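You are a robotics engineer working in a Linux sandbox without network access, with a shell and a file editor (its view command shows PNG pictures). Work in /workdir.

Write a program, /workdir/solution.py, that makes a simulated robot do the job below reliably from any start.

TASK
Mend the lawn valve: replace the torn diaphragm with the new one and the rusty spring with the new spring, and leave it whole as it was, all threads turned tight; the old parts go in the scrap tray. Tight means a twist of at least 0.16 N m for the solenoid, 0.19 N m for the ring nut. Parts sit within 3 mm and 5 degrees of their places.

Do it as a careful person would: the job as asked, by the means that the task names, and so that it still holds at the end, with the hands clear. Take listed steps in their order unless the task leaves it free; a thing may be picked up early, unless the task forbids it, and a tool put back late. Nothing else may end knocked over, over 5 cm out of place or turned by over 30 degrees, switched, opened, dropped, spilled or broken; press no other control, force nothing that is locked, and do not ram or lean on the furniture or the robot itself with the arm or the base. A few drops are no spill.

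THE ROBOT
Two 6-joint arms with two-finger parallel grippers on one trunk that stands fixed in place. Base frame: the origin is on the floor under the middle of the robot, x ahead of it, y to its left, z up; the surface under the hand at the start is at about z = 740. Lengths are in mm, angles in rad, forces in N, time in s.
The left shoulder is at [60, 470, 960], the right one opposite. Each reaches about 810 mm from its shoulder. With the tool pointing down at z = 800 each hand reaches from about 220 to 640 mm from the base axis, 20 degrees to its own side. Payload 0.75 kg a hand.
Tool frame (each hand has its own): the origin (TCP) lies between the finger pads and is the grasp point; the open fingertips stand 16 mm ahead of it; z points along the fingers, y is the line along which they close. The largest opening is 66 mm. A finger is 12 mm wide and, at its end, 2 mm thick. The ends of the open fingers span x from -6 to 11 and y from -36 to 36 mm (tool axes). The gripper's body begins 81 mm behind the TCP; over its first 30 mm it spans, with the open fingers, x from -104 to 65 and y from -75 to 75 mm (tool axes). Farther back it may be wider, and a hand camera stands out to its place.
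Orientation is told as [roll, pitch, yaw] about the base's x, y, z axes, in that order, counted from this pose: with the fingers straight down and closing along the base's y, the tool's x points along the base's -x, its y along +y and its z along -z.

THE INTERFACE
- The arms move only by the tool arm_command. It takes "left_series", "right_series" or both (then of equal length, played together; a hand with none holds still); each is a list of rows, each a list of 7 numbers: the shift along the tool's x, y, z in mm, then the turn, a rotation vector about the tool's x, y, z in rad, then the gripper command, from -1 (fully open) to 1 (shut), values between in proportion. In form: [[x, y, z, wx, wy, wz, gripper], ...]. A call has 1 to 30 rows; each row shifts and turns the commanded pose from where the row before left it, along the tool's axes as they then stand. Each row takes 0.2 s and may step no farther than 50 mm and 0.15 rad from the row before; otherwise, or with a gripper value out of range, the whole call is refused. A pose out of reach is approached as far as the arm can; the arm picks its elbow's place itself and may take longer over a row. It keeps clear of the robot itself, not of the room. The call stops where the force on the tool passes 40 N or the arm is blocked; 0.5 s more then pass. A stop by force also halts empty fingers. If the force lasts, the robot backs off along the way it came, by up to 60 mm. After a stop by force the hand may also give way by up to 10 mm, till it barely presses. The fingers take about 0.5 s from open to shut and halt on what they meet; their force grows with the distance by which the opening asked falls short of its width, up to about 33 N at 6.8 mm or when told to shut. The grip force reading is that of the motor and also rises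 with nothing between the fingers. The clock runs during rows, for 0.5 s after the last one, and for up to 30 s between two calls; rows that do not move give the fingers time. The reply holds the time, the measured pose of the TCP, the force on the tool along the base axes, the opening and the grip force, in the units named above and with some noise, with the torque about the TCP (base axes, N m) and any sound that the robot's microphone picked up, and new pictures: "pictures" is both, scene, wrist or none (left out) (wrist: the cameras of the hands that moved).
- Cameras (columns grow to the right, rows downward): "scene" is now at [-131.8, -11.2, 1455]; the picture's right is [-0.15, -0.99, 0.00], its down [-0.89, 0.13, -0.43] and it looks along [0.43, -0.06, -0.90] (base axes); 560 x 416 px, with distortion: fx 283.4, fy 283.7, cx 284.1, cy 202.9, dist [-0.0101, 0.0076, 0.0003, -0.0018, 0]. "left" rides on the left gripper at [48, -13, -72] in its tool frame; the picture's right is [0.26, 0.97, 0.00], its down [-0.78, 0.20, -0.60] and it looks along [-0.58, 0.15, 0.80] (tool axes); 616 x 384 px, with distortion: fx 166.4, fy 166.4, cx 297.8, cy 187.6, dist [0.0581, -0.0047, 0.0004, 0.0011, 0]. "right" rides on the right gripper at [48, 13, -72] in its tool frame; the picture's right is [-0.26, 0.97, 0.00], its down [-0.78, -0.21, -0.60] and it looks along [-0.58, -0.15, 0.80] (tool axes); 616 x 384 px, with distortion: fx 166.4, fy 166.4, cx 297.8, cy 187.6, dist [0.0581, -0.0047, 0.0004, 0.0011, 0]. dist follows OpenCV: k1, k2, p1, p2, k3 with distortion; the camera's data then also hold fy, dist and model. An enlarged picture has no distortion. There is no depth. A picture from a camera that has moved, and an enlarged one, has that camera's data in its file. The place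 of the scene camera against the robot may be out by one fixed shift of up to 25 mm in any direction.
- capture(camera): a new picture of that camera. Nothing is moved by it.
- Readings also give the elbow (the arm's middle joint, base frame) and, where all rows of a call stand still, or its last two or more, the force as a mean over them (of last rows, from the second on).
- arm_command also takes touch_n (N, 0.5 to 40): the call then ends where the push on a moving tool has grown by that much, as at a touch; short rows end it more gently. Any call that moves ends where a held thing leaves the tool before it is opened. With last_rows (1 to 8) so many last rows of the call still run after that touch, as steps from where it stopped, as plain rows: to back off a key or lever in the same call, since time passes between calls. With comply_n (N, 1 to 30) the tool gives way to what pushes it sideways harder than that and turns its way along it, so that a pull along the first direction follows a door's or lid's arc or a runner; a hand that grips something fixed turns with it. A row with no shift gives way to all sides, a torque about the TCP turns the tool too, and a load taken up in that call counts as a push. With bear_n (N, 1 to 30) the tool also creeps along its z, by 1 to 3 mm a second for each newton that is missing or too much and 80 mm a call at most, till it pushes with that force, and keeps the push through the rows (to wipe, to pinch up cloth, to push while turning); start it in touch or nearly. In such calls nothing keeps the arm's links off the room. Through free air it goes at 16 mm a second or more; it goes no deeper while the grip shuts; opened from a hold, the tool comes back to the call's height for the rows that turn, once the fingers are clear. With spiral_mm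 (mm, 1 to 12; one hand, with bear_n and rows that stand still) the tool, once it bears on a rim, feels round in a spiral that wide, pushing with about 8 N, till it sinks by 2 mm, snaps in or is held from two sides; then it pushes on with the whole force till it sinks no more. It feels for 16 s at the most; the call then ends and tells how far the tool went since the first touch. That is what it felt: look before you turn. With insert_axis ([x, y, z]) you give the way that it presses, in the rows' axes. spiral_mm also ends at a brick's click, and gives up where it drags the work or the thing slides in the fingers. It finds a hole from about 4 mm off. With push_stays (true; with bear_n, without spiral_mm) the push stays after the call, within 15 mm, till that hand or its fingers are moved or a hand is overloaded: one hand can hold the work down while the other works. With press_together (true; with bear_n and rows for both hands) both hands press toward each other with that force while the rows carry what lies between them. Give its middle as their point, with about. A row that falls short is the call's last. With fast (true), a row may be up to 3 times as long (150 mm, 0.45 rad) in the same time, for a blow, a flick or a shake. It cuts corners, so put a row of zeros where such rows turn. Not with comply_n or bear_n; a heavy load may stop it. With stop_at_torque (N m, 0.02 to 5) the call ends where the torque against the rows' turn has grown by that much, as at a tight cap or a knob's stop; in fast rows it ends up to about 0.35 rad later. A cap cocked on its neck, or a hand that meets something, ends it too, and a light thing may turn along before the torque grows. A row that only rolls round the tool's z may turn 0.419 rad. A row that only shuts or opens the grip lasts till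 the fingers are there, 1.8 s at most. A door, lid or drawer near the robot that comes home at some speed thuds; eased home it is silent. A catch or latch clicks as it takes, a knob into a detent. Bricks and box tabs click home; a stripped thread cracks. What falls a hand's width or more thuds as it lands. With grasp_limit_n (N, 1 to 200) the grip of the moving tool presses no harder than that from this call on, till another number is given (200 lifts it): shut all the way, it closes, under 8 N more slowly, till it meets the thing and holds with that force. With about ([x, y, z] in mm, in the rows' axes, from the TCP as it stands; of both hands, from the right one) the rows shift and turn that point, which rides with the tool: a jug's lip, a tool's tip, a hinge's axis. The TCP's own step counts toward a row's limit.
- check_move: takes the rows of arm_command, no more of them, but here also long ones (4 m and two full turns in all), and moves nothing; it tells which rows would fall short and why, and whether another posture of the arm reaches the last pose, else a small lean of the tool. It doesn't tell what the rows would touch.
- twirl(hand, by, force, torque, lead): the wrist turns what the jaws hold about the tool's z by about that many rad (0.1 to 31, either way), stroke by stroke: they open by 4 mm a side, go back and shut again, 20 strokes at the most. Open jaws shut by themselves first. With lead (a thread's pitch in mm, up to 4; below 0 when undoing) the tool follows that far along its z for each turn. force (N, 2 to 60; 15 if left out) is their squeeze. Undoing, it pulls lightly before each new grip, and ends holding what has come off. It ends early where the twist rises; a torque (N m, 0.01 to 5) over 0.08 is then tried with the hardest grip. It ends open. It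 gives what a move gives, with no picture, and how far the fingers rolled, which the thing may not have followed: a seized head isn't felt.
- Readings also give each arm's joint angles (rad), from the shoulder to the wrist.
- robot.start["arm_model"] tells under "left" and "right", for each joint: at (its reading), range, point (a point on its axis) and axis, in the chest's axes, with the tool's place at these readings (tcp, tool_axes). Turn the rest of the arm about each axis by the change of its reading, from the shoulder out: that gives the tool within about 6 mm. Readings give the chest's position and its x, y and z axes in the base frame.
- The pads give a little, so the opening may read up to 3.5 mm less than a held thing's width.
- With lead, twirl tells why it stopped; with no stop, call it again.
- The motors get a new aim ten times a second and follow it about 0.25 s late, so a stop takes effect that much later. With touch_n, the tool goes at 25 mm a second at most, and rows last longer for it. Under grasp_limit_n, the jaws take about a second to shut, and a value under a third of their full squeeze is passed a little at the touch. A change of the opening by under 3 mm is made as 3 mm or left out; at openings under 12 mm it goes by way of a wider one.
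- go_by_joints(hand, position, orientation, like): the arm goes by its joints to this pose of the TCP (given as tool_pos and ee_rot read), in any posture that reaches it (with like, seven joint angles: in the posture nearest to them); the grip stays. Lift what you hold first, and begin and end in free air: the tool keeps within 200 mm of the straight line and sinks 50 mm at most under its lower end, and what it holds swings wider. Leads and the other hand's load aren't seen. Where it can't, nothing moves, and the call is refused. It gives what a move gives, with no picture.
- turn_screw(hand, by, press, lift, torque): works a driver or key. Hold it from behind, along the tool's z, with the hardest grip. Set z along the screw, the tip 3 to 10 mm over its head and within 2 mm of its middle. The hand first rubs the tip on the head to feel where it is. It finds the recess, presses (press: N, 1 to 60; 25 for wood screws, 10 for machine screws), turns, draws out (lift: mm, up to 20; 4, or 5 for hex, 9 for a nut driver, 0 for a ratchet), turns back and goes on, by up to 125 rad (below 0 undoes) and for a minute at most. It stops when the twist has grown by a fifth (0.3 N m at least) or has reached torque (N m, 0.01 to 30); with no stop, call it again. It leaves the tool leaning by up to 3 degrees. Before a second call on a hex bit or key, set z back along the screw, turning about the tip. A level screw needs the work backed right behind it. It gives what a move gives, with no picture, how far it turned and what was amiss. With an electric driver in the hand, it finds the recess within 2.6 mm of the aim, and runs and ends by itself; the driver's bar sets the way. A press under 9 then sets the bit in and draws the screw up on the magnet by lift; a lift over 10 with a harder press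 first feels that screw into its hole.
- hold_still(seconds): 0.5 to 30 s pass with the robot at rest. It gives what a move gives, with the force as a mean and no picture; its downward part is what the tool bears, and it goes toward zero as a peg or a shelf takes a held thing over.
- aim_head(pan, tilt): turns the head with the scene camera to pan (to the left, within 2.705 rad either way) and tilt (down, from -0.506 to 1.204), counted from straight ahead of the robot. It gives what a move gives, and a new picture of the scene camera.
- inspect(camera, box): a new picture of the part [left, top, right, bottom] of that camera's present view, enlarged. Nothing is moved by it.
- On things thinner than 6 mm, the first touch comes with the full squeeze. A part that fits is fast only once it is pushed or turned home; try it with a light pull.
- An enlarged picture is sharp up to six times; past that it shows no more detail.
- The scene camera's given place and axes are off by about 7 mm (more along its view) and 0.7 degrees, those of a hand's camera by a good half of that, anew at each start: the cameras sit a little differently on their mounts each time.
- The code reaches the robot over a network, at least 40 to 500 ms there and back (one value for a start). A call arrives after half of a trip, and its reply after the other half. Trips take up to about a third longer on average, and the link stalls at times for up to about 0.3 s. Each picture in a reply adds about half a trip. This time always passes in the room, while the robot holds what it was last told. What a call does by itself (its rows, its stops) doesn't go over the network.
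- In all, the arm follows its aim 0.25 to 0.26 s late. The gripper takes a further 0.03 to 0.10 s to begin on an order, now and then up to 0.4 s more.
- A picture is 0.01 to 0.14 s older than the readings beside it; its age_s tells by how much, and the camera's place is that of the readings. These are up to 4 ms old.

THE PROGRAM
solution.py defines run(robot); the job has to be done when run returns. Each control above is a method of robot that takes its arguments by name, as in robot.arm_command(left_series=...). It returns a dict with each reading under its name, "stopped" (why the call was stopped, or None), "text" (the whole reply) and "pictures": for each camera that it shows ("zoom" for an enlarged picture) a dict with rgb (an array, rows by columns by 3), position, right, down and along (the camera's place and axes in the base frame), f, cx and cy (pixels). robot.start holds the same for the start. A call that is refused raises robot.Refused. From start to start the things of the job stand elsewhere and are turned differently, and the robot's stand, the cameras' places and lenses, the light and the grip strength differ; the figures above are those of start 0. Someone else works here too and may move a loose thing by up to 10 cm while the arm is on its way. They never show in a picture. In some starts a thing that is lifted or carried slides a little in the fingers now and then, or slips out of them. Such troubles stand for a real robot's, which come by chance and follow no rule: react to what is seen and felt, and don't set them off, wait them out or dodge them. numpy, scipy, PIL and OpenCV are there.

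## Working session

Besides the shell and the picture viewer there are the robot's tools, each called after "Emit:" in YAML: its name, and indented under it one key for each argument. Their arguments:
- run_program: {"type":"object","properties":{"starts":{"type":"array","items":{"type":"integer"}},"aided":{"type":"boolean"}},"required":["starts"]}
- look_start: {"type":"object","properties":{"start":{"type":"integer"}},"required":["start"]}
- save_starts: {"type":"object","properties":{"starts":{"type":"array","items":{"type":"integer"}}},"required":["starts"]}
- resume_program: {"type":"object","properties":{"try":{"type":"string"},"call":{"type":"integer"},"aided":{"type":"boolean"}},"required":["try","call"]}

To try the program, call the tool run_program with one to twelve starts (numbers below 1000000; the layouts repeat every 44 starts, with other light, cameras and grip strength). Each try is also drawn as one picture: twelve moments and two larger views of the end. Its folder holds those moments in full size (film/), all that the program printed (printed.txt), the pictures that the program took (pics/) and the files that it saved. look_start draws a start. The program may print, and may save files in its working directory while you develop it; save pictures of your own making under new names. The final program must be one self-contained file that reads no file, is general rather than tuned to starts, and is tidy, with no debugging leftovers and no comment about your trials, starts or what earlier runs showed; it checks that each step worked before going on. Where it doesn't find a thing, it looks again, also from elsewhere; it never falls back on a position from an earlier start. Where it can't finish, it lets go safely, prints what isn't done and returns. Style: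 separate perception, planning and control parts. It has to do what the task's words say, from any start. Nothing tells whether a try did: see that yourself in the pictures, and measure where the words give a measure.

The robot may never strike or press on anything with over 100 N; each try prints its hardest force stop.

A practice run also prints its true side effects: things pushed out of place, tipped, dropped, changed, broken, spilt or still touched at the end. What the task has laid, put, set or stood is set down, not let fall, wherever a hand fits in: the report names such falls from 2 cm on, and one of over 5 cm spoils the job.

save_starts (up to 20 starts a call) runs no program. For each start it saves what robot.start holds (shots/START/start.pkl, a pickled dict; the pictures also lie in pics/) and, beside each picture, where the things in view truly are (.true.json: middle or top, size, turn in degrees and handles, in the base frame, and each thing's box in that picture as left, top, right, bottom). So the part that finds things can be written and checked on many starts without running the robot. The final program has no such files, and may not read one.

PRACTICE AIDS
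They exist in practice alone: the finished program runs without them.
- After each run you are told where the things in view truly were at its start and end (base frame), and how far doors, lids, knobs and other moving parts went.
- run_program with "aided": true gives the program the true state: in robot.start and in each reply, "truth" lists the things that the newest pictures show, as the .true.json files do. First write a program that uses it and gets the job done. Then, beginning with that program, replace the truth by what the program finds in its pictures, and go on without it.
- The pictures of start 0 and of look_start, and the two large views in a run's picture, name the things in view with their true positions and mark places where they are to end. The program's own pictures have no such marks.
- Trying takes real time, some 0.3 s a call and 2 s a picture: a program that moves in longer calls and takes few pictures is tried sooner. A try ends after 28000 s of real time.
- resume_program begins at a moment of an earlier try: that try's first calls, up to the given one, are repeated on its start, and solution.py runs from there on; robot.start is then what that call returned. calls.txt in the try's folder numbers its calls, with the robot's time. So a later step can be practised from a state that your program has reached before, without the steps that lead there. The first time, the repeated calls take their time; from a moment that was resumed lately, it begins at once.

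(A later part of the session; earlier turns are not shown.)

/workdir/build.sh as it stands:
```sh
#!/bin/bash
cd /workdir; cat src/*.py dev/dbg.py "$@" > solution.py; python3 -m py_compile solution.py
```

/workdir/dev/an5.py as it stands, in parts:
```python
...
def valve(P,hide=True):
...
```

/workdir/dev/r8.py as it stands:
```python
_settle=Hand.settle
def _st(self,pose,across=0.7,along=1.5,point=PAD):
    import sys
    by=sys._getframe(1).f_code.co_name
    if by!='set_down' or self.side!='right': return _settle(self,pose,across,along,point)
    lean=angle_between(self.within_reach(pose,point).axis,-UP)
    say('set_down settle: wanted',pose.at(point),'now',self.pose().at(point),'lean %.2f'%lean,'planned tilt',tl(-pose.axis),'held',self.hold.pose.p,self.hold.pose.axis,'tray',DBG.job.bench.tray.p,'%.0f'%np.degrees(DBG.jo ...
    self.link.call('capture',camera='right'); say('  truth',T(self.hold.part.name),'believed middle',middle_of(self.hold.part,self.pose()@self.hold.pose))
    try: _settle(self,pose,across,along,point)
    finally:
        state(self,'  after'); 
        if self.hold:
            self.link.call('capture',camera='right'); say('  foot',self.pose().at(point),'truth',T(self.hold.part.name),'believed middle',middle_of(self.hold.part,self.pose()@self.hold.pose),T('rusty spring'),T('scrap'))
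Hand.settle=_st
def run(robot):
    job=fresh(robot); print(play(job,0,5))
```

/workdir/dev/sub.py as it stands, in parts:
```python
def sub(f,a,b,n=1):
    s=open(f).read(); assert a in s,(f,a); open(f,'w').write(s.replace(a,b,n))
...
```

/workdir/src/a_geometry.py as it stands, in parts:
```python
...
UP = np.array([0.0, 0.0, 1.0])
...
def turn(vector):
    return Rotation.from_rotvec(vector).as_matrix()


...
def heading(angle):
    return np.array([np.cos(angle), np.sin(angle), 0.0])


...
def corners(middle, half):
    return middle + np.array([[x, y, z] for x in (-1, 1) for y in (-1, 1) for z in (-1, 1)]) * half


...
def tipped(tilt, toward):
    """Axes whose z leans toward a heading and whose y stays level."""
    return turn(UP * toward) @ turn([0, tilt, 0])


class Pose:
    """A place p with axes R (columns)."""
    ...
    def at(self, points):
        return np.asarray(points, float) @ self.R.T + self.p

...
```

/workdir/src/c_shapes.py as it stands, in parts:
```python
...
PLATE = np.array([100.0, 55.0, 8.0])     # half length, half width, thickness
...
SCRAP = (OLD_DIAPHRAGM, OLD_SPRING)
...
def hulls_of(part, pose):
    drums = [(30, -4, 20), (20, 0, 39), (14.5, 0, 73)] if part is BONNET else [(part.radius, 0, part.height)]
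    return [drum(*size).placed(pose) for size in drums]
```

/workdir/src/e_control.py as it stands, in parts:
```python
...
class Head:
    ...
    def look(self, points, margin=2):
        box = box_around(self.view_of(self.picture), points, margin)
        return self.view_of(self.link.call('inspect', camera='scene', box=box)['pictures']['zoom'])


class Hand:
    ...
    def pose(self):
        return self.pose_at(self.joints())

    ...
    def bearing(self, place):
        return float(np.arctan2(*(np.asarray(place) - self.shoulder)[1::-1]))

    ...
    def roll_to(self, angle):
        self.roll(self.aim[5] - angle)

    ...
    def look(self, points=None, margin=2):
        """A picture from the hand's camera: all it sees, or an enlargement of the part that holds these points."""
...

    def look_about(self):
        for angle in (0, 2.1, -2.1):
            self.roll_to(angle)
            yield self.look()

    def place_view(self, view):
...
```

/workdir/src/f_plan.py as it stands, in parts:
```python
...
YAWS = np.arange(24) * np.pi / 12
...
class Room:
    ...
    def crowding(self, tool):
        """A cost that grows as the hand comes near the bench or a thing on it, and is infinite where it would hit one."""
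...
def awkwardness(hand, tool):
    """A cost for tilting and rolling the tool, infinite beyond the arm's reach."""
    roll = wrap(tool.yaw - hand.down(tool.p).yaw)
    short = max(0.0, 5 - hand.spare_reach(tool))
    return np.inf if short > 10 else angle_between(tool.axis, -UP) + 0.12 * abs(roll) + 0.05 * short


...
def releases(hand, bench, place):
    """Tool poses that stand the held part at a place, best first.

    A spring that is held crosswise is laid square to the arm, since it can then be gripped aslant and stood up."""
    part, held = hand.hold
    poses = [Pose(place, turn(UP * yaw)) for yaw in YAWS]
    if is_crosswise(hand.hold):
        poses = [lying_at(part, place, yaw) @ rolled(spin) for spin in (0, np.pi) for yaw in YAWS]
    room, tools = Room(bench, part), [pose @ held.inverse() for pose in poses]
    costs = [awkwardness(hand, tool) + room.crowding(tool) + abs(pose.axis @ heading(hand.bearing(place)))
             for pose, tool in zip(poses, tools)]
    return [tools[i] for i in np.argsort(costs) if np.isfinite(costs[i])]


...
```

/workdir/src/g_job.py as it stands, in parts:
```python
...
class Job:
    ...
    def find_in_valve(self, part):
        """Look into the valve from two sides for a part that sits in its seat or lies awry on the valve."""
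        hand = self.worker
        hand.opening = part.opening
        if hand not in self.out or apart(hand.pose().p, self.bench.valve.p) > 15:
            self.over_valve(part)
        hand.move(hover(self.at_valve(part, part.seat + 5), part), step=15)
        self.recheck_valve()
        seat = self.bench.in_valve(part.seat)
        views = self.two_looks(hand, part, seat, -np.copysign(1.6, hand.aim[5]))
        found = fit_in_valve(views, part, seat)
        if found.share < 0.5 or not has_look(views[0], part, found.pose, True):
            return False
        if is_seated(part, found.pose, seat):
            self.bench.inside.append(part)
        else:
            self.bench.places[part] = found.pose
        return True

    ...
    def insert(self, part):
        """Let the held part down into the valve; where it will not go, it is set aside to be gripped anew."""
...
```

Emit:
run_program:
  starts: [589,633,677,721]
  aided: true

```text
start 589: the program ran to its end; ended at 544 s after 371 calls; force stops 0; side effects: none; picture: runs/072_start589/film.png
truly, at the start (base frame, mm): lawn valve body middle [485.0, 79.0, 775.0], turned -97.0 degrees; new diaphragm middle [231.0, 251.0, 758.0], turned 74.0 degrees; new spring middle [301.0, 88.0, 751.0], turned 171.0 degrees; valve bonnet middle [485.0, 79.0, 823.0], turned -97.0 degrees; solenoid middle [485.0, 79.0, 856.0], turned -97.0 degrees; ring nut middle [485.0, 79.0, 810.0], turned -97.0 degrees; scrap top [638.0, -253.0, 744.0], turned -33.0 degrees; valve spares board middle [215.0, 202.0, 744.0], turned -31.0 degrees; diffuser middle [537.0, -170.0, 752.0], turned -34.0 degrees; scrap tray middle [638.0, -253.0, 754.0], turned -33.0 degrees
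truly, at the end (base frame, mm): lawn valve body middle [485.0, 79.0, 775.0], turned -97.0 degrees; new diaphragm middle [231.0, 251.0, 758.0], turned 74.0 degrees; new spring middle [301.0, 88.0, 751.0], turned 171.0 degrees; valve bonnet middle [424.0, 261.0, 759.0], turned -122.0 degrees; solenoid middle [424.0, 261.0, 792.0], turned -122.0 degrees; ring nut middle [425.0, 262.0, 750.0], turned 57.0 degrees; torn diaphragm middle [630.0, -265.0, 753.0], turned -47.0 degrees; rusty spring middle [591.0, -255.0, 755.0], turned 94.0 degrees; scrap top [638.0, -254.0, 744.0], turned -33.0 degrees; scrap tray middle [638.0, -254.0, 754.0], turned -33.0 degrees; diffuser middle [537.0, -170.0, 752.0], turned -34.0 degrees; orange plug middle [453.0, 613.0, 755.0], turned -94.0 degrees; orange plug middle [479.0, 638.0, 755.0], turned -11.0 degrees; orange lead middle [537.0, 554.0, 752.0]; green plug middle [502.0, 661.0, 755.0], turned -48.0 degrees; diffuser middle [905.0, -255.0, 752.0], turned 41.0 degrees
Trying again: something is in the way of the right hand.
Trying again: something is in the way of the right hand.
True

start 633: the program ran to its end; ended at 436 s after 402 calls; force stops 0; side effects: none; picture: runs/072_start633/film.png
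truly, at the start (base frame, mm): lawn valve body middle [485.0, 79.0, 775.0], turned -97.0 degrees; new diaphragm middle [231.0, 251.0, 758.0], turned 74.0 degrees; new spring middle [301.0, 88.0, 751.0], turned 171.0 degrees; valve bonnet middle [485.0, 79.0, 823.0], turned -97.0 degrees; solenoid middle [485.0, 79.0, 856.0], turned -97.0 degrees; ring nut middle [485.0, 79.0, 810.0], turned -97.0 degrees; scrap top [638.0, -253.0, 744.0], turned -33.0 degrees; valve spares board middle [215.0, 202.0, 744.0], turned -31.0 degrees; diffuser middle [537.0, -170.0, 752.0], turned -34.0 degrees; leaflet middle [746.0, 248.0, 873.0], turned -31.0 degrees; scrap tray middle [638.0, -253.0, 754.0], turned -33.0 degrees
truly, at the end (base frame, mm): lawn valve body middle [485.0, 79.0, 775.0], turned -97.0 degrees; new diaphragm middle [231.0, 251.0, 758.0], turned 74.0 degrees; new spring middle [301.0, 88.0, 751.0], turned 171.0 degrees; valve bonnet middle [417.0, 338.0, 759.0], turned -108.0 degrees; solenoid middle [417.0, 338.0, 792.0], turned -108.0 degrees; ring nut middle [416.0, 338.0, 750.0], turned 69.0 degrees; torn diaphragm middle [596.0, -240.0, 754.0], turned 139.0 degrees; rusty spring middle [632.0, -264.0, 755.0], turned 41.0 degrees; scrap top [641.0, -252.0, 744.0], turned -33.0 degrees; diffuser middle [537.0, -170.0, 752.0], turned -34.0 degrees; scrap tray middle [641.0, -252.0, 754.0], turned -33.0 degrees; orange plug middle [453.0, 613.0, 755.0], turned -94.0 degrees; orange plug middle [479.0, 638.0, 755.0], turned -11.0 degrees; orange lead middle [537.0, 554.0, 752.0]; green plug middle [502.0, 661.0, 755.0], turned -48.0 degrees; diffuser middle [905.0, -255.0, 752.0], turned 41.0 degrees
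Trying again: the bonnet slipped out of the fingers.
Trying again: something is in the way of the rusty spring.
True

start 677: the program ran to its end; ended at 501 s after 380 calls; force stops 0; side effects: none; picture: runs/072_start677/film.png
truly, at the start (base frame, mm): lawn valve body middle [485.0, 79.0, 775.0], turned -97.0 degrees; new diaphragm middle [231.0, 251.0, 758.0], turned 74.0 degrees; new spring middle [301.0, 88.0, 751.0], turned 171.0 degrees; valve bonnet middle [485.0, 79.0, 823.0], turned -97.0 degrees; solenoid middle [485.0, 79.0, 856.0], turned -97.0 degrees; ring nut middle [485.0, 79.0, 810.0], turned -97.0 degrees; scrap top [638.0, -253.0, 744.0], turned -33.0 degrees; diffuser middle [537.0, -170.0, 752.0], turned -34.0 degrees; valve spares board middle [215.0, 202.0, 744.0], turned -31.0 degrees; scrap tray middle [638.0, -253.0, 754.0], turned -33.0 degrees
truly, at the end (base frame, mm): lawn valve body middle [485.0, 79.0, 775.0], turned -97.0 degrees; new diaphragm middle [231.0, 251.0, 758.0], turned 74.0 degrees; new spring middle [301.0, 88.0, 751.0], turned 171.0 degrees; valve bonnet middle [405.0, 307.0, 759.0], turned -123.0 degrees; solenoid middle [405.0, 307.0, 792.0], turned -123.0 degrees; ring nut middle [405.0, 307.0, 750.0], turned 53.0 degrees; torn diaphragm middle [619.0, -260.0, 753.0], turned -73.0 degrees; rusty spring middle [580.0, -251.0, 755.0], turned 104.0 degrees; scrap top [637.0, -253.0, 744.0], turned -33.0 degrees; diffuser middle [537.0, -170.0, 752.0], turned -34.0 degrees; scrap tray middle [637.0, -253.0, 754.0], turned -33.0 degrees; orange plug middle [453.0, 613.0, 755.0], turned -94.0 degrees; orange plug middle [479.0, 638.0, 755.0], turned -11.0 degrees; orange lead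 middle [537.0, 554.0, 752.0]; green plug middle [502.0, 661.0, 755.0], turned -48.0 degrees; valve spares board middle [215.0, 202.0, 744.0], turned -31.0 degrees
Trying again: something is in the way of the right hand.
Trying again: something is in the way of the right hand.
True

start 721: the program ran to its end; ended at 520 s after 378 calls; force stops 0; side effects: none; picture: runs/072_start721/film.png
truly, at the start (base frame, mm): lawn valve body middle [485.0, 79.0, 775.0], turned -97.0 degrees; new diaphragm middle [231.0, 251.0, 758.0], turned 74.0 degrees; new spring middle [301.0, 88.0, 751.0], turned 171.0 degrees; valve bonnet middle [485.0, 79.0, 823.0], turned -97.0 degrees; solenoid middle [485.0, 79.0, 856.0], turned -97.0 degrees; ring nut middle [485.0, 79.0, 810.0], turned -97.0 degrees; scrap top [638.0, -253.0, 744.0], turned -33.0 degrees; valve spares board middle [215.0, 202.0, 744.0], turned -31.0 degrees; diffuser middle [537.0, -170.0, 752.0], turned -34.0 degrees
truly, at the end (base frame, mm): lawn valve body middle [485.0, 79.0, 775.0], turned -97.0 degrees; new diaphragm middle [231.0, 251.0, 758.0], turned 74.0 degrees; new spring middle [301.0, 88.0, 751.0], turned 171.0 degrees; valve bonnet middle [430.0, 260.0, 759.0], turned -122.0 degrees; solenoid middle [430.0, 260.0, 792.0], turned -122.0 degrees; ring nut middle [430.0, 260.0, 750.0], turned 56.0 degrees; torn diaphragm middle [615.0, -262.0, 753.0], turned -55.0 degrees; rusty spring middle [585.0, -243.0, 754.0], turned 56.0 degrees; scrap top [635.0, -255.0, 744.0], turned -33.0 degrees; scrap tray middle [635.0, -255.0, 754.0], turned -33.0 degrees; diffuser middle [537.0, -170.0, 752.0], turned -34.0 degrees; orange plug middle [453.0, 613.0, 755.0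], turned -94.0 degrees; orange plug middle [479.0, 638.0, 755.0], turned -11.0 degrees; orange lead middle [537.0, 554.0, 752.0]; green plug middle [502.0, 661.0, 755.0], turned -48.0 degrees; valve spares board middle [215.0, 202.0, 744.0], turned -31.0 degrees
Trying again: something is in the way of the right hand.
True
```

```bash
cd /workdir && for s in 589 633 677 721; do echo == $s; grep -v plug runs/072_start$s/log.txt | grep -E "set_down settle|  truth|  after|  foot|TROUBLE|lowered" | awk '/set_down settle/{f=1} f' | cut -c1-290 | head -30; done
```

```text
== 589
[ 228  341]  set_down settle: wanted [ 595.8 -243.8  757.1] now [ 597.3 -244.4  784.5] lean 0.04 planned tilt [ 2.2 -0.1] held [ 3.6 -0.1 24.6] [ 0.  0. -1.] tray [ 628.  -252.   742.1] 150 
[ 229  341]    truth T[603, -245, 790] y93.0 t3 believed middle [ 597.2 -244.3  796. ]
[ 230  343]    after right [ 597.8 -246.5  781.2] tilt [ 2.3 -0.4] w 18.9 21.9 F [1.2 0.8 2.3] M [-0.09, 0.04, -0.04] lag [ -7  -2 -15   5   8   3] q6 -1.41
[ 231  343]    foot [ 596.1 -242.4  756.7] truth T[602, -243, 763] y93.0 t3 believed middle [ 596.  -242.4  768.2] T[602, -243, 763] y93.0 t3 
[ 238  352]  lowered short 5.4 in 7 calls, off [0.9 0.3]
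[ 279  409]  lowered short 5.8 in 8 calls, off [-0.1 -0.7]
[ 318  468]  set_down settle: wanted [ 597.1 -243.7  757.1] now [ 594.4 -245.7  777.4] lean 0.02 planned tilt [-0.5 -0.8] held [ 1.3  0.3 24. ] [-0. -0. -1.] tray [ 628.  -256.   742.1] 142 
[ 319  468]    truth T[601, -247, 783] y175.0 t1 believed middle [ 594.5 -245.7  786.9]
[ 323  474]  TROUBLE in settle something is in the way of the right hand
[ 323  474]    after right [ 598.6 -240.   790.1] tilt [-0.3 -0.9] w 12.8 13.2 F [ 7.4  3.4 23.2] M [-0.09, 0.31, 0.02] lag [ 1 29 23  1 -1 -1] q6 0.11
[ 324  474]    foot [ 597.8 -240.5  766. ] truth T[603, -242, 774] y177.0 t1 believed middle [ 597.8 -240.6  775.5] T[602, -244, 755] y91.0 t0 
[ 334  488]  set_down settle: wanted [ 585.1 -240.3  757.1] now [ 586.1 -239.6  782.4] lean 0.04 planned tilt [0.1 2.5] held [ 0.6  0.3 22.7] [ 0. -0. -1.] tray [ 616.  -228.   742.1] 38 
[ 335  488]    truth T[591, -239, 789] y117.0 t2 believed middle [ 585.7 -239.5  791.9]
[ 338  494]  TROUBLE in settle something is in the way of the right hand
[ 338  494]    after right [ 590.5 -236.4  790.3] tilt [0.9 1.4] w 12.6 14.5 F [-7.3 -1.1 21.6] M [-0.08, 0.26, -0.07] lag [-16  26  26  -9 -18   5] q6 -0.93
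[ 339  494]    foot [ 589.7 -235.5  767.6] truth T[595, -235, 775] y117.0 t1 believed middle [ 589.5 -235.6  777.1] T[595, -246, 755] y93.0 t0 
[ 349  512]  set_down settle: wanted [ 622.5 -263.1  757.1] now [ 618.6 -263.7  776. ] lean 0.07 planned tilt [-0.1 -2.5] held [ 1.3 -0.  21.8] [ 0. -0. -1.] tray [ 628.  -256.   742.1] 142 
[ 350  512]    truth T[627, -265, 782] y-48.0 t2 believed middle [ 618.5 -263.9  785.5]
[ 354  518]    after right [ 621.7 -264.4  779.2] tilt [ 0.3 -4.6] w 11.5 11.3 F [16.1  6.  -3.5] M [0.02, 0.04, -0.09] lag [  5 -37 -14   3   8   9] q6 2.51
[ 355  518]    foot [ 624.8 -264.6  757.5] truth T[632, -266, 764] y-48.0 t3 believed middle [ 624.5 -264.6  767. ] T[592, -254, 755] y94.0 t0 
[ 363  528]  lowered short 4.5 in 8 calls, off [0.9 1.2]
== 633
[ 267  293]  set_down settle: wanted [ 597.1 -243.7  758.1] now [ 593.9 -247.3  780.4] lean 0.04 planned tilt [2.6 0.1] held [ 0.8 -0.1 23.5] [ 0.  0. -1.] tray [ 628.  -256.   743.1] 142 
[ 268  293]    truth T[601, -249, 786] y87.0 t2 believed middle [ 594.  -247.1  791.9]
[ 271  296]    after right [ 596.6 -244.1  782.3] tilt [ 2.9 -0.2] w 19.4 19.3 F [15.4  6.8 -2.6] M [-0.01, 0.1, -0.09] lag [ -4 -34 -20  -3  11   4] q6 -1.15
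[ 272  296]    foot [ 596.  -242.4  758.9] truth T[603, -244, 765] y87.0 t3 believed middle [ 595.9 -242.4  770.4] T[603, -244, 765] y87.0 t3 
[ 280  304]  lowered short 9.1 in 8 calls, off [2.4 0.8]
[ 282  306]  lowered short 14.0 in 2 calls, off [3.2 1.8]
[ 282  306]  TROUBLE in set_down something is in the way of the rusty spring
[ 291  319]  set_down settle: wanted [ 622.5 -263.1  758.1] now [ 619.7 -263.7  777.8] lean 0.07 planned tilt [ 2.1 -2.2] held [ 0.6 -0.2 23.6] [ 0.  0. -1.] tray [ 628.  -256.   743.1] 142 
[ 292  319]    truth T[626, -265, 783] y42.0 t4 believed middle [ 619.6 -263.8  789.3]
[ 295  321]    after right [ 620.6 -265.3  779.7] tilt [ 2.2 -2.4] w 19.4 19.4 F [-14.6  -5.8   1.2] M [0.05, -0.03, -0.02] lag [ -6 -21   0   3 -12   9] q6 -1.91
[ 296  321]    foot [ 621.4 -263.7  756.2] truth T[628, -265, 763] y42.0 t4 believed middle [ 621.3 -263.7  767.7] T[628, -265, 763] y42.0 t4 
[ 301  326]  lowered short 5.9 in 5 calls, off [1.8 0.3]
[ 349  376]  lowered short 5.3 in 9 calls, off [0.6 0.6]
[ 382  418]  set_down settle: wanted [ 589.1 -240.3  758.1] now [ 591.6 -242.5  778.8] lean 0.05 planned tilt [1.2 2.6] held [-0.9  0.2 27.1] [ 0.1 -0.  -1. ] tray [ 620.  -228.   743.1] 38 
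[ 383  418]    truth T[597, -243, 787] y140.0 t0 believed middle [ 591.2 -242.3  788.3]
[ 385  420]    after right [ 589.8 -240.1  785.9] tilt [1.6 2.6] w 11.6 11.2 F [-9.1 -3.5  1.3] M [-0.03, -0.07, 0.1] lag [ -5 -12 -11   1   1  -5] q6 -0.92
[ 386  420]    foot [ 589.4 -239.6  758.8] truth T[594, -240, 767] y140.0 t3 believed middle [ 589.4 -239.7  768.3] T[631, -264, 755] y41.0 t0 
[ 394  427]  lowered short 0.4 in 8 calls, off [1.7 1. ]
== 677
[ 247  322]  set_down settle: wanted [ 597.1 -243.7  757.6] now [ 595.  -244.5  779.5] lean 0.05 planned tilt [2.6 0.7] held [ 0.8  0.1 25.5] [ 0.  0. -1.] tray [ 628.  -256.   742.6] 142 
[ 248  322]    truth T[601, -245, 787] y101.0 t3 believed middle [ 595.1 -244.4  791. ]
[ 251  327]    after right [ 596.4 -247.1  780.5] tilt [2.4 1.2] w 18.8 19.9 F [ 8.5  4.6 -2.4] M [-0.02, 0.07, -0.03] lag [ -7 -40  -8   1  -3   3] q6 -1.15
[ 252  327]    foot [ 595.3 -245.3  755.1] truth T[601, -246, 762] y101.0 t4 believed middle [ 595.4 -245.3  766.6] T[601, -246, 762] y101.0 t4 
[ 259  334]  lowered short 5.3 in 7 calls, off [2.2 0.1]
[ 293  378]  lowered short 6.8 in 8 calls, off [ 1.1 -0. ]
[ 326  426]  set_down settle: wanted [ 601.4 -247.9  757.6] now [ 601.5 -246.7  781.5] lean 0.03 planned tilt [-1.8 -0.6] held [-1.7 -0.8 27.1] [ 0. -0. -1.] tray [ 628.  -228.   742.6] 52 
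[ 327  426]    truth T[608, -249, 789] y-92.0 t1 believed middle [ 601.6 -247.   791. ]
[ 333  434]  TROUBLE in settle something is in the way of the right hand
[ 333  434]    after right [ 599.  -251.7  789.7] tilt [-2.1 -0. ] w 12.5 13.7 F [-5.7 -5.2 21. ] M [-0.12, -0.02, -0.08] lag [ 9 33 10 11  1  4] q6 1.42
[ 334  434]    foot [ 599.3 -250.8  762.6] truth T[604, -253, 775] y-90.0 t1 believed middle [ 599.4 -250.7  772.1] T[605, -243, 755] y101.0 t0 
[ 344  452]  set_down settle: wanted [ 597.1 -243.7  757.6] now [ 598.  -243.8  786.2] lean 0.01 planned tilt [-0.8  1. ] held [-1.5 -0.3 22.9] [-0. -0. -1.] tray [ 628.  -256.   742.6] 142 
[ 345  452]    truth T[606, -243, 795] y30.0 t1 believed middle [ 597.6 -244.1  795.7]
[ 349  458]  TROUBLE in settle something is in the way of the right hand
[ 349  458]    after right [ 603.9 -241.5  790.1] tilt [ 0.1 -1.1] w 12.3 13.0 F [15.9  5.7 20.8] M [0.01, 0.0, -0.1] lag [12 34 24  6 20 10] q6 -2.77
[ 350  458]    foot [ 603.1 -242.3  767.1] truth T[609, -242, 776] y31.0 t1 believed middle [ 602.7 -242.4  776.6] T[596, -246, 755] y102.0 t0 
[ 360  477]  set_down settle: wanted [ 611.7 -258.9  757.6] now [ 608.8 -259.6  778.6] lean 0.06 planned tilt [-2.8 -1.6] held [-2.  -0.5 22.5] [ 0.1  0.  -1. ] tray [ 624.  -228.   742.6] 52 
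[ 361  477]    truth T[615, -263, 786] y-73.0 t3 believed middle [ 609.  -260.4  788.1]
[ 363  480]    after right [ 611.9 -260.3  780.7] tilt [-2.2 -2. ] w 11.5 10.5 F [ 1.3 -0.1  1.2] M [-0.03, -0.06, 0.05] lag [  4 -15 -15   3   8  -2] q6 1.69
[ 364  480]    foot [ 612.1 -259.1  758.1] truth T[617, -262, 766] y-74.0 t2 believed middle [ 612.  -259.2  767.6] T[581, -250, 755] y104.0 t0 
[ 372  489]  lowered short 3.2 in 8 calls, off [2.7 1.3]
== 721
[ 252  347]  set_down settle: wanted [ 595.8 -243.8  757.9] now [ 593.8 -243.8  782.2] lean 0.02 planned tilt [1.4 0.1] held [ 2.1 -0.1 23. ] [ 0.  0. -1.] tray [ 628.  -252.   742.9] 150 
[ 253  347]    truth T[598, -245, 787] y101.0 t2 believed middle [ 593.8 -243.8  793.7]
[ 254  350]    after right [ 597.9 -245.   780.6] tilt [1.3 0.1] w 18.8 20.1 F [-13.5  -5.4   1.6] M [-0.04, 0.0, -0.07] lag [ -6  -7 -23   5  -2  10] q6 -1.17
[ 255  350]    foot [ 596.4 -243.1  757.7] truth T[602, -243, 765] y102.0 t2 believed middle [ 596.4 -243.1  769.2] T[602, -243, 765] y102.0 t2 
[ 262  358]  lowered short 4.3 in 7 calls, off [1.2 1. ]
[ 296  404]  lowered short 5.8 in 8 calls, off [ 0.8 -0.4]
[ 339  465]  set_down settle: wanted [ 601.1 -243.7  757.9] now [ 601.4 -244.8  779.9] lean 0.02 planned tilt [-0.4 -0.9] held [ 1.9  0.2 26.6] [ 0. -0. -1.] tray [ 632.  -256.   742.9] 142 
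[ 340  465]    truth T[609, -245, 786] y-44.0 t3 believed middle [ 601.3 -244.7  789.4]
[ 345  472]  TROUBLE in settle something is in the way of the right hand
[ 345  472]    after right [ 600.7 -244.3  789.4] tilt [-0.5 -1. ] w 13.3 14.0 F [-10.   -5.8  20.3] M [-0.11, 0.17, 0.07] lag [10 27  6  9 -5 -2] q6 2.21
[ 346  472]    foot [ 602.7 -245.6  762.8] truth T[609, -246, 775] y-38.0 t1 believed middle [ 602.6 -245.6  772.3] T[602, -243, 755] y102.0 t0 
[ 356  491]  set_down settle: wanted [ 611.7 -258.9  757.9] now [ 609.6 -257.8  784.7] lean 0.07 planned tilt [2.9 2.8] held [ 0.9 -0.5 23.6] [-0.1 -0.  -1. ] tray [ 624.  -228.   742.9] 52 
[ 357  491]    truth T[616, -260, 794] y-53.0 t1 believed middle [ 608.9 -257.2  794.1]
[ 360  496]    after right [ 610.4 -261.4  780.5] tilt [3.7 0.9] w 11.4 12.0 F [-1.2 -0.2 -2.3] M [0.03, 0.03, -0.09] lag [  1 -42   3   5 -15  12] q6 2.02
[ 361  496]    foot [ 611.1 -260.2  756.9] truth T[619, -263, 766] y-52.0 t9 believed middle [ 610.8 -260.3  766.4] T[588, -241, 754] y56.0 t90 
[ 370  507]  lowered short 0.9 in 9 calls, off [1.5 2.2]
```

```bash
cd /workdir && cat dev/sub.py && grep -n "def tipped" -A6 src/a_geometry.py && python3 - <<'E'
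import sys; sys.path.insert(0,'dev')
from sub import *
sub(E,'''    def look_about(self):
        for angle in (0, 2.1, -2.1):
            self.roll_to(angle)
            yield self.look()
''','''    def look_past(self, points=None):
        """A picture of things other than the held part, which hides what lies behind it."""
        view = self.look(points)
        if self.hold:
            view.blockers += hulls_of(self.hold.part, view.tool @ self.hold.pose)
        return view

    def look_about(self):
        for angle in (0, 2.1, -2.1):
            self.roll_to(angle)
            yield self.look_past()
''')
sub(G,'''        hand = self.worker
        view = hand.look(self.bench.valve.at(corners(0, PLATE + reach + 4)))
        if hand.hold:
            view.blockers += hulls_of(hand.hold.part, view.tool @ hand.hold.pose)
''','''        view = self.worker.look_past(self.bench.valve.at(corners(0, PLATE + reach + 4)))
''')
sub(F,'''    A spring that is held crosswise is laid square to the arm, since it can then be gripped aslant and stood up."""
    part, held = hand.hold
    poses = [Pose(place, turn(UP * yaw)) for yaw in YAWS]
''','''    Scrap may be set down on its edge, which lengthens the hand's reach. A spring that is held crosswise is laid square
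    to the arm, since it can then be gripped aslant and stood up."""
    part, held = hand.hold
    poses = [Pose(place + UP * part.radius * np.sin(tilt), tipped(tilt, hand.bearing(place) + np.pi) @ turn(UP * yaw))
             for tilt in ((0, 0.2, 0.4) if part in SCRAP else (0,)) for yaw in YAWS]
''')
E
diff -ru dev/src_067 src; python3 dev/unused.py
```

```text
def sub(f,a,b,n=1):
    s=open(f).read(); assert a in s,(f,a); open(f,'w').write(s.replace(a,b,n))
def between(f,a,b,new):
    s=open(f).read(); i=s.index(a); j=s.index(b,i) if b else len(s); open(f,'w').write(s[:i]+new+s[j:])
A,B,C,D,E,F,G=['/workdir/src/'+n for n in ('a_geometry.py','b_fit.py','c_shapes.py','d_find.py','e_control.py','f_plan.py','g_job.py')]
DBGF='/workdir/dev/dbg.py'
73:def tipped(tilt, toward):
74-    """Axes whose z leans toward a heading and whose y stays level."""
75-    return turn(UP * toward) @ turn([0, tilt, 0])
76-
77-
78-class Pose:
79-    """A place p with axes R (columns)."""
diff -ru dev/src_067/e_control.py src/e_control.py
--- dev/src_067/e_control.py	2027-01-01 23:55:38.537380573 +0000
+++ src/e_control.py	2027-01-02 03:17:27.489668843 +0000
@@ -387,10 +387,17 @@
         view.joints = self.joints((view.camera @ self.nominal_mount.inverse()).shifted(self.camera_bias))
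         return self.place_view(view)
 
+    def look_past(self, points=None):
+        """A picture of things other than the held part, which hides what lies behind it."""
+        view = self.look(points)
+        if self.hold:
+            view.blockers += hulls_of(self.hold.part, view.tool @ self.hold.pose)
+        return view
+
     def look_about(self):
         for angle in (0, 2.1, -2.1):
             self.roll_to(angle)
-            yield self.look()
+            yield self.look_past()
 
     def place_view(self, view):
         """Set where one of its pictures was taken from, by all that the hand knows of its errors now."""
diff -ru dev/src_067/f_plan.py src/f_plan.py
--- dev/src_067/f_plan.py	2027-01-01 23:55:38.537413333 +0000
+++ src/f_plan.py	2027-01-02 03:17:27.490309163 +0000
@@ -166,9 +166,11 @@
 def releases(hand, bench, place):
     """Tool poses that stand the held part at a place, best first.
 
-    A spring that is held crosswise is laid square to the arm, since it can then be gripped aslant and stood up."""
+    Scrap may be set down on its edge, which lengthens the hand's reach. A spring that is held crosswise is laid square
+    to the arm, since it can then be gripped aslant and stood up."""
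     part, held = hand.hold
-    poses = [Pose(place, turn(UP * yaw)) for yaw in YAWS]
+    poses = [Pose(place + UP * part.radius * np.sin(tilt), tipped(tilt, hand.bearing(place) + np.pi) @ turn(UP * yaw))
+             for tilt in ((0, 0.2, 0.4) if part in SCRAP else (0,)) for yaw in YAWS]
     if is_crosswise(hand.hold):
         poses = [lying_at(part, place, yaw) @ rolled(spin) for spin in (0, np.pi) for yaw in YAWS]
     room, tools = Room(bench, part), [pose @ held.inverse() for pose in poses]
diff -ru dev/src_067/g_job.py src/g_job.py
--- dev/src_067/g_job.py	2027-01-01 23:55:38.537429433 +0000
+++ src/g_job.py	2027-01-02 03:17:27.490112793 +0000
@@ -244,10 +244,7 @@
 
     def see_valve(self, reach=5):
         """Look at the valve's plate from where the working hand is; tells whether it is still about there."""
-        hand = self.worker
-        view = hand.look(self.bench.valve.at(corners(0, PLATE + reach + 4)))
-        if hand.hold:
-            view.blockers += hulls_of(hand.hold.part, view.tool @ hand.hold.pose)
+        view = self.worker.look_past(self.bench.valve.at(corners(0, PLATE + reach + 4)))
         found = fit_plate(view, self.bench.valve, reach)
         if found.share > 0.6:
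             self.bench.valve = found.pose
unused defs ['run']
unused stores ['_']
longest 131 lines 2125
```

```bash
cd /workdir && python3 - <<'E'
import sys; sys.path.insert(0,'dev')
from sub import *
sub(F,"costs = [awkwardness(hand, tool) + room.crowding(tool) + abs(pose.axis @ heading(hand.bearing(place)))\n","costs = [awkwardness(hand, tool) + room.crowding(tool) + pose.tilt + abs(pose.axis @ heading(hand.bearing(place)))\n")
E
./build.sh dev/r8.py
```

```text
(no output)
```

Emit:
run_program:
  starts: [589,633,677,721,765,708]
  aided: true

```text
start 589: the program ran to its end; ended at 487 s after 331 calls; force stops 0; side effects: none; picture: runs/073_start589/film.png
truly, at the start (base frame, mm): lawn valve body middle [485.0, 79.0, 775.0], turned -97.0 degrees; new diaphragm middle [231.0, 251.0, 758.0], turned 74.0 degrees; new spring middle [301.0, 88.0, 751.0], turned 171.0 degrees; valve bonnet middle [485.0, 79.0, 823.0], turned -97.0 degrees; solenoid middle [485.0, 79.0, 856.0], turned -97.0 degrees; ring nut middle [485.0, 79.0, 810.0], turned -97.0 degrees; scrap top [638.0, -253.0, 744.0], turned -33.0 degrees; valve spares board middle [215.0, 202.0, 744.0], turned -31.0 degrees; diffuser middle [537.0, -170.0, 752.0], turned -34.0 degrees; scrap tray middle [638.0, -253.0, 754.0], turned -33.0 degrees
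truly, at the end (base frame, mm): lawn valve body middle [485.0, 79.0, 775.0], turned -97.0 degrees; new diaphragm middle [231.0, 251.0, 758.0], turned 74.0 degrees; new spring middle [301.0, 88.0, 751.0], turned 171.0 degrees; valve bonnet middle [425.0, 268.0, 759.0], turned -136.0 degrees; solenoid middle [425.0, 268.0, 792.0], turned -136.0 degrees; ring nut middle [425.0, 269.0, 750.0], turned 40.0 degrees; torn diaphragm middle [653.0, -285.0, 754.0], turned -149.0 degrees; rusty spring middle [606.0, -243.0, 755.0], turned 103.0 degrees; scrap top [637.0, -252.0, 744.0], turned -33.0 degrees; scrap tray middle [637.0, -252.0, 754.0], turned -33.0 degrees; diffuser middle [537.0, -170.0, 752.0], turned -34.0 degrees; orange plug middle [453.0, 613.0, 755.0], turned -94.0 degrees; orange plug middle [479.0, 638.0, 755.0], turned -11.0 degrees; orange lead middle [537.0, 554.0, 752.0]; green plug middle [502.0, 661.0, 755.0], turned -48.0 degrees; diffuser middle [905.0, -255.0, 752.0], turned 41.0 degrees
True

start 633: the program ran to its end; ended at 409 s after 376 calls; force stops 1, the hardest at 40 N; side effects: none; picture: runs/073_start633/film.png
truly, at the start (base frame, mm): lawn valve body middle [485.0, 79.0, 775.0], turned -97.0 degrees; new diaphragm middle [231.0, 251.0, 758.0], turned 74.0 degrees; new spring middle [301.0, 88.0, 751.0], turned 171.0 degrees; valve bonnet middle [485.0, 79.0, 823.0], turned -97.0 degrees; solenoid middle [485.0, 79.0, 856.0], turned -97.0 degrees; ring nut middle [485.0, 79.0, 810.0], turned -97.0 degrees; scrap top [638.0, -253.0, 744.0], turned -33.0 degrees; valve spares board middle [215.0, 202.0, 744.0], turned -31.0 degrees; diffuser middle [537.0, -170.0, 752.0], turned -34.0 degrees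; leaflet middle [746.0, 248.0, 873.0], turned -31.0 degrees; scrap tray middle [638.0, -253.0, 754.0], turned -33.0 degrees
truly, at the end (base frame, mm): lawn valve body middle [484.0, 79.0, 775.0], turned -97.0 degrees; new diaphragm middle [231.0, 251.0, 758.0], turned 74.0 degrees; new spring middle [301.0, 88.0, 751.0], turned 171.0 degrees; valve bonnet middle [414.0, 354.0, 759.0], turned -109.0 degrees; solenoid middle [414.0, 354.0, 792.0], turned -109.0 degrees; ring nut middle [414.0, 355.0, 750.0], turned -85.0 degrees; torn diaphragm middle [659.0, -281.0, 754.0], turned 91.0 degrees; rusty spring middle [606.0, -245.0, 755.0], turned 82.0 degrees; scrap top [638.0, -254.0, 744.0], turned -33.0 degrees; scrap tray middle [638.0, -254.0, 754.0], turned -33.0 degrees; diffuser middle [537.0, -170.0, 752.0], turned -34.0 degrees; orange plug middle [453.0, 613.0, 755.0], turned -94.0 degrees; orange plug middle [479.0, 638.0, 755.0], turned -11.0 degrees; orange lead middle [537.0, 554.0, 752.0]; green plug middle [502.0, 661.0, 755.0], turned -48.0 degrees; diffuser middle [905.0, -255.0, 752.0], turned 41.0 degrees
Trying again: the ring nut sticks.
True

start 677: the program ran to its end; ended at 449 s after 341 calls; force stops 0; side effects: none; picture: runs/073_start677/film.png
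truly, at the start (base frame, mm): lawn valve body middle [485.0, 79.0, 775.0], turned -97.0 degrees; new diaphragm middle [231.0, 251.0, 758.0], turned 74.0 degrees; new spring middle [301.0, 88.0, 751.0], turned 171.0 degrees; valve bonnet middle [485.0, 79.0, 823.0], turned -97.0 degrees; solenoid middle [485.0, 79.0, 856.0], turned -97.0 degrees; ring nut middle [485.0, 79.0, 810.0], turned -97.0 degrees; scrap top [638.0, -253.0, 744.0], turned -33.0 degrees; diffuser middle [537.0, -170.0, 752.0], turned -34.0 degrees; valve spares board middle [215.0, 202.0, 744.0], turned -31.0 degrees; scrap tray middle [638.0, -253.0, 754.0], turned -33.0 degrees
truly, at the end (base frame, mm): lawn valve body middle [485.0, 79.0, 775.0], turned -97.0 degrees; new diaphragm middle [231.0, 251.0, 758.0], turned 74.0 degrees; new spring middle [301.0, 88.0, 751.0], turned 171.0 degrees; valve bonnet middle [413.0, 268.0, 759.0], turned -122.0 degrees; solenoid middle [413.0, 268.0, 792.0], turned -122.0 degrees; ring nut middle [413.0, 269.0, 750.0], turned 57.0 degrees; torn diaphragm middle [659.0, -282.0, 753.0], turned 97.0 degrees; rusty spring middle [605.0, -244.0, 755.0], turned 103.0 degrees; scrap top [638.0, -253.0, 744.0], turned -33.0 degrees; scrap tray middle [638.0, -253.0, 754.0], turned -33.0 degrees; diffuser middle [537.0, -170.0, 752.0], turned -34.0 degrees; orange plug middle [453.0, 613.0, 755.0], turned -94.0 degrees; orange plug middle [479.0, 638.0, 755.0], turned -11.0 degrees; orange lead middle [537.0, 554.0, 752.0]; green plug middle [502.0, 661.0, 755.0], turned -48.0 degrees; diffuser middle [905.0, -255.0, 752.0], turned 41.0 degrees
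True

start 721: the program ran to its end; ended at 496 s after 362 calls; force stops 0; side effects: none; picture: runs/073_start721/film.png
truly, at the start (base frame, mm): lawn valve body middle [485.0, 79.0, 775.0], turned -97.0 degrees; new diaphragm middle [231.0, 251.0, 758.0], turned 74.0 degrees; new spring middle [301.0, 88.0, 751.0], turned 171.0 degrees; valve bonnet middle [485.0, 79.0, 823.0], turned -97.0 degrees; solenoid middle [485.0, 79.0, 856.0], turned -97.0 degrees; ring nut middle [485.0, 79.0, 810.0], turned -97.0 degrees; scrap top [638.0, -253.0, 744.0], turned -33.0 degrees; valve spares board middle [215.0, 202.0, 744.0], turned -31.0 degrees; diffuser middle [537.0, -170.0, 752.0], turned -34.0 degrees
truly, at the end (base frame, mm): lawn valve body middle [485.0, 79.0, 775.0], turned -97.0 degrees; new diaphragm middle [231.0, 251.0, 758.0], turned 74.0 degrees; new spring middle [301.0, 88.0, 751.0], turned 171.0 degrees; valve bonnet middle [429.0, 260.0, 759.0], turned -122.0 degrees; solenoid middle [429.0, 260.0, 792.0], turned -122.0 degrees; ring nut middle [429.0, 260.0, 750.0], turned 54.0 degrees; torn diaphragm middle [654.0, -286.0, 754.0], turned 162.0 degrees; rusty spring middle [605.0, -239.0, 755.0], turned 107.0 degrees; scrap top [635.0, -254.0, 744.0], turned -33.0 degrees; scrap tray middle [635.0, -254.0, 754.0], turned -33.0 degrees; diffuser middle [537.0, -170.0, 752.0], turned -34.0 degrees; orange plug middle [453.0, 613.0, 755.0], turned -94.0 degrees; orange plug middle [479.0, 638.0, 755.0], turned -11.0 degrees; orange lead middle [537.0, 554.0, 752.0]; green plug middle [502.0, 661.0, 755.0], turned -48.0 degrees; diffuser middle [905.0, -255.0, 752.0], turned 41.0 degrees
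True

start 765: the program ran to its end; ended at 485 s after 374 calls; force stops 0; side effects: none; picture: runs/073_start765/film.png
truly, at the start (base frame, mm): lawn valve body middle [485.0, 79.0, 775.0], turned -97.0 degrees; new diaphragm middle [231.0, 251.0, 758.0], turned 74.0 degrees; new spring middle [301.0, 88.0, 751.0], turned 171.0 degrees; valve bonnet middle [485.0, 79.0, 823.0], turned -97.0 degrees; solenoid middle [485.0, 79.0, 856.0], turned -97.0 degrees; ring nut middle [485.0, 79.0, 810.0], turned -97.0 degrees; scrap top [638.0, -253.0, 744.0], turned -33.0 degrees; diffuser middle [537.0, -170.0, 752.0], turned -34.0 degrees; scrap tray middle [638.0, -253.0, 754.0], turned -33.0 degrees; valve spares board middle [215.0, 202.0, 744.0], turned -31.0 degrees
truly, at the end (base frame, mm): lawn valve body middle [485.0, 79.0, 775.0], turned -97.0 degrees; new diaphragm middle [231.0, 251.0, 758.0], turned 74.0 degrees; new spring middle [301.0, 88.0, 751.0], turned 171.0 degrees; valve bonnet middle [421.0, 268.0, 759.0], turned -121.0 degrees; solenoid middle [421.0, 268.0, 792.0], turned -121.0 degrees; ring nut middle [421.0, 268.0, 750.0], turned 55.0 degrees; torn diaphragm middle [655.0, -283.0, 754.0], turned 112.0 degrees; rusty spring middle [606.0, -242.0, 755.0], turned 114.0 degrees; scrap top [640.0, -252.0, 744.0], turned -33.0 degrees; scrap tray middle [640.0, -252.0, 754.0], turned -33.0 degrees; diffuser middle [537.0, -170.0, 752.0], turned -34.0 degrees; orange plug middle [453.0, 613.0, 755.0], turned -94.0 degrees; orange plug middle [479.0, 638.0, 755.0], turned -11.0 degrees; orange lead middle [537.0, 554.0, 752.0]; green plug middle [502.0, 661.0, 755.0], turned -48.0 degrees; diffuser middle [905.0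, -255.0, 752.0], turned 41.0 degrees
True

start 708: the program ran to its end; ended at 361 s after 313 calls; force stops 0; side effects: none; picture: runs/073_start708/film.png
truly, at the start (base frame, mm): lawn valve body middle [462.0, 132.0, 775.0], turned -73.0 degrees; new diaphragm middle [434.0, 478.0, 758.0], turned 131.0 degrees; new spring middle [365.0, 414.0, 760.0], turned 127.0 degrees; valve bonnet middle [462.0, 132.0, 823.0], turned -73.0 degrees; solenoid middle [462.0, 132.0, 856.0], turned -73.0 degrees; ring nut middle [462.0, 132.0, 810.0], turned -73.0 degrees; scrap top [517.0, -158.0, 744.0], turned -127.0 degrees; diffuser middle [360.0, -50.0, 752.0], turned -79.0 degrees; scrap tray middle [517.0, -158.0, 754.0], turned -127.0 degrees; valve spares board middle [421.0, 405.0, 744.0], turned -59.0 degrees
truly, at the end (base frame, mm): lawn valve body middle [462.0, 132.0, 775.0], turned -73.0 degrees; new diaphragm middle [434.0, 478.0, 758.0], turned 131.0 degrees; new spring middle [365.0, 414.0, 760.0], turned 127.0 degrees; valve bonnet middle [574.0, 240.0, 759.0], turned -114.0 degrees; solenoid middle [574.0, 240.0, 792.0], turned -114.0 degrees; ring nut middle [573.0, 240.0, 750.0], turned 66.0 degrees; torn diaphragm middle [526.0, -130.0, 754.0], turned -87.0 degrees; rusty spring middle [493.0, -180.0, 755.0], turned -171.0 degrees; scrap top [518.0, -158.0, 744.0], turned -127.0 degrees; scrap tray middle [518.0, -158.0, 754.0], turned -127.0 degrees; diffuser middle [360.0, -50.0, 752.0], turned -79.0 degrees; diffuser middle [560.0, -370.0, 752.0], turned -4.0 degrees; valve spares board middle [421.0, 405.0, 744.0], turned -59.0 degrees; carbon mini cartridge middle [680.0, -410.0, 783.0], turned 10.0 degrees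; leaflet middle [812.0, 81.0, 873.0], turned -90.0 degrees
True
```

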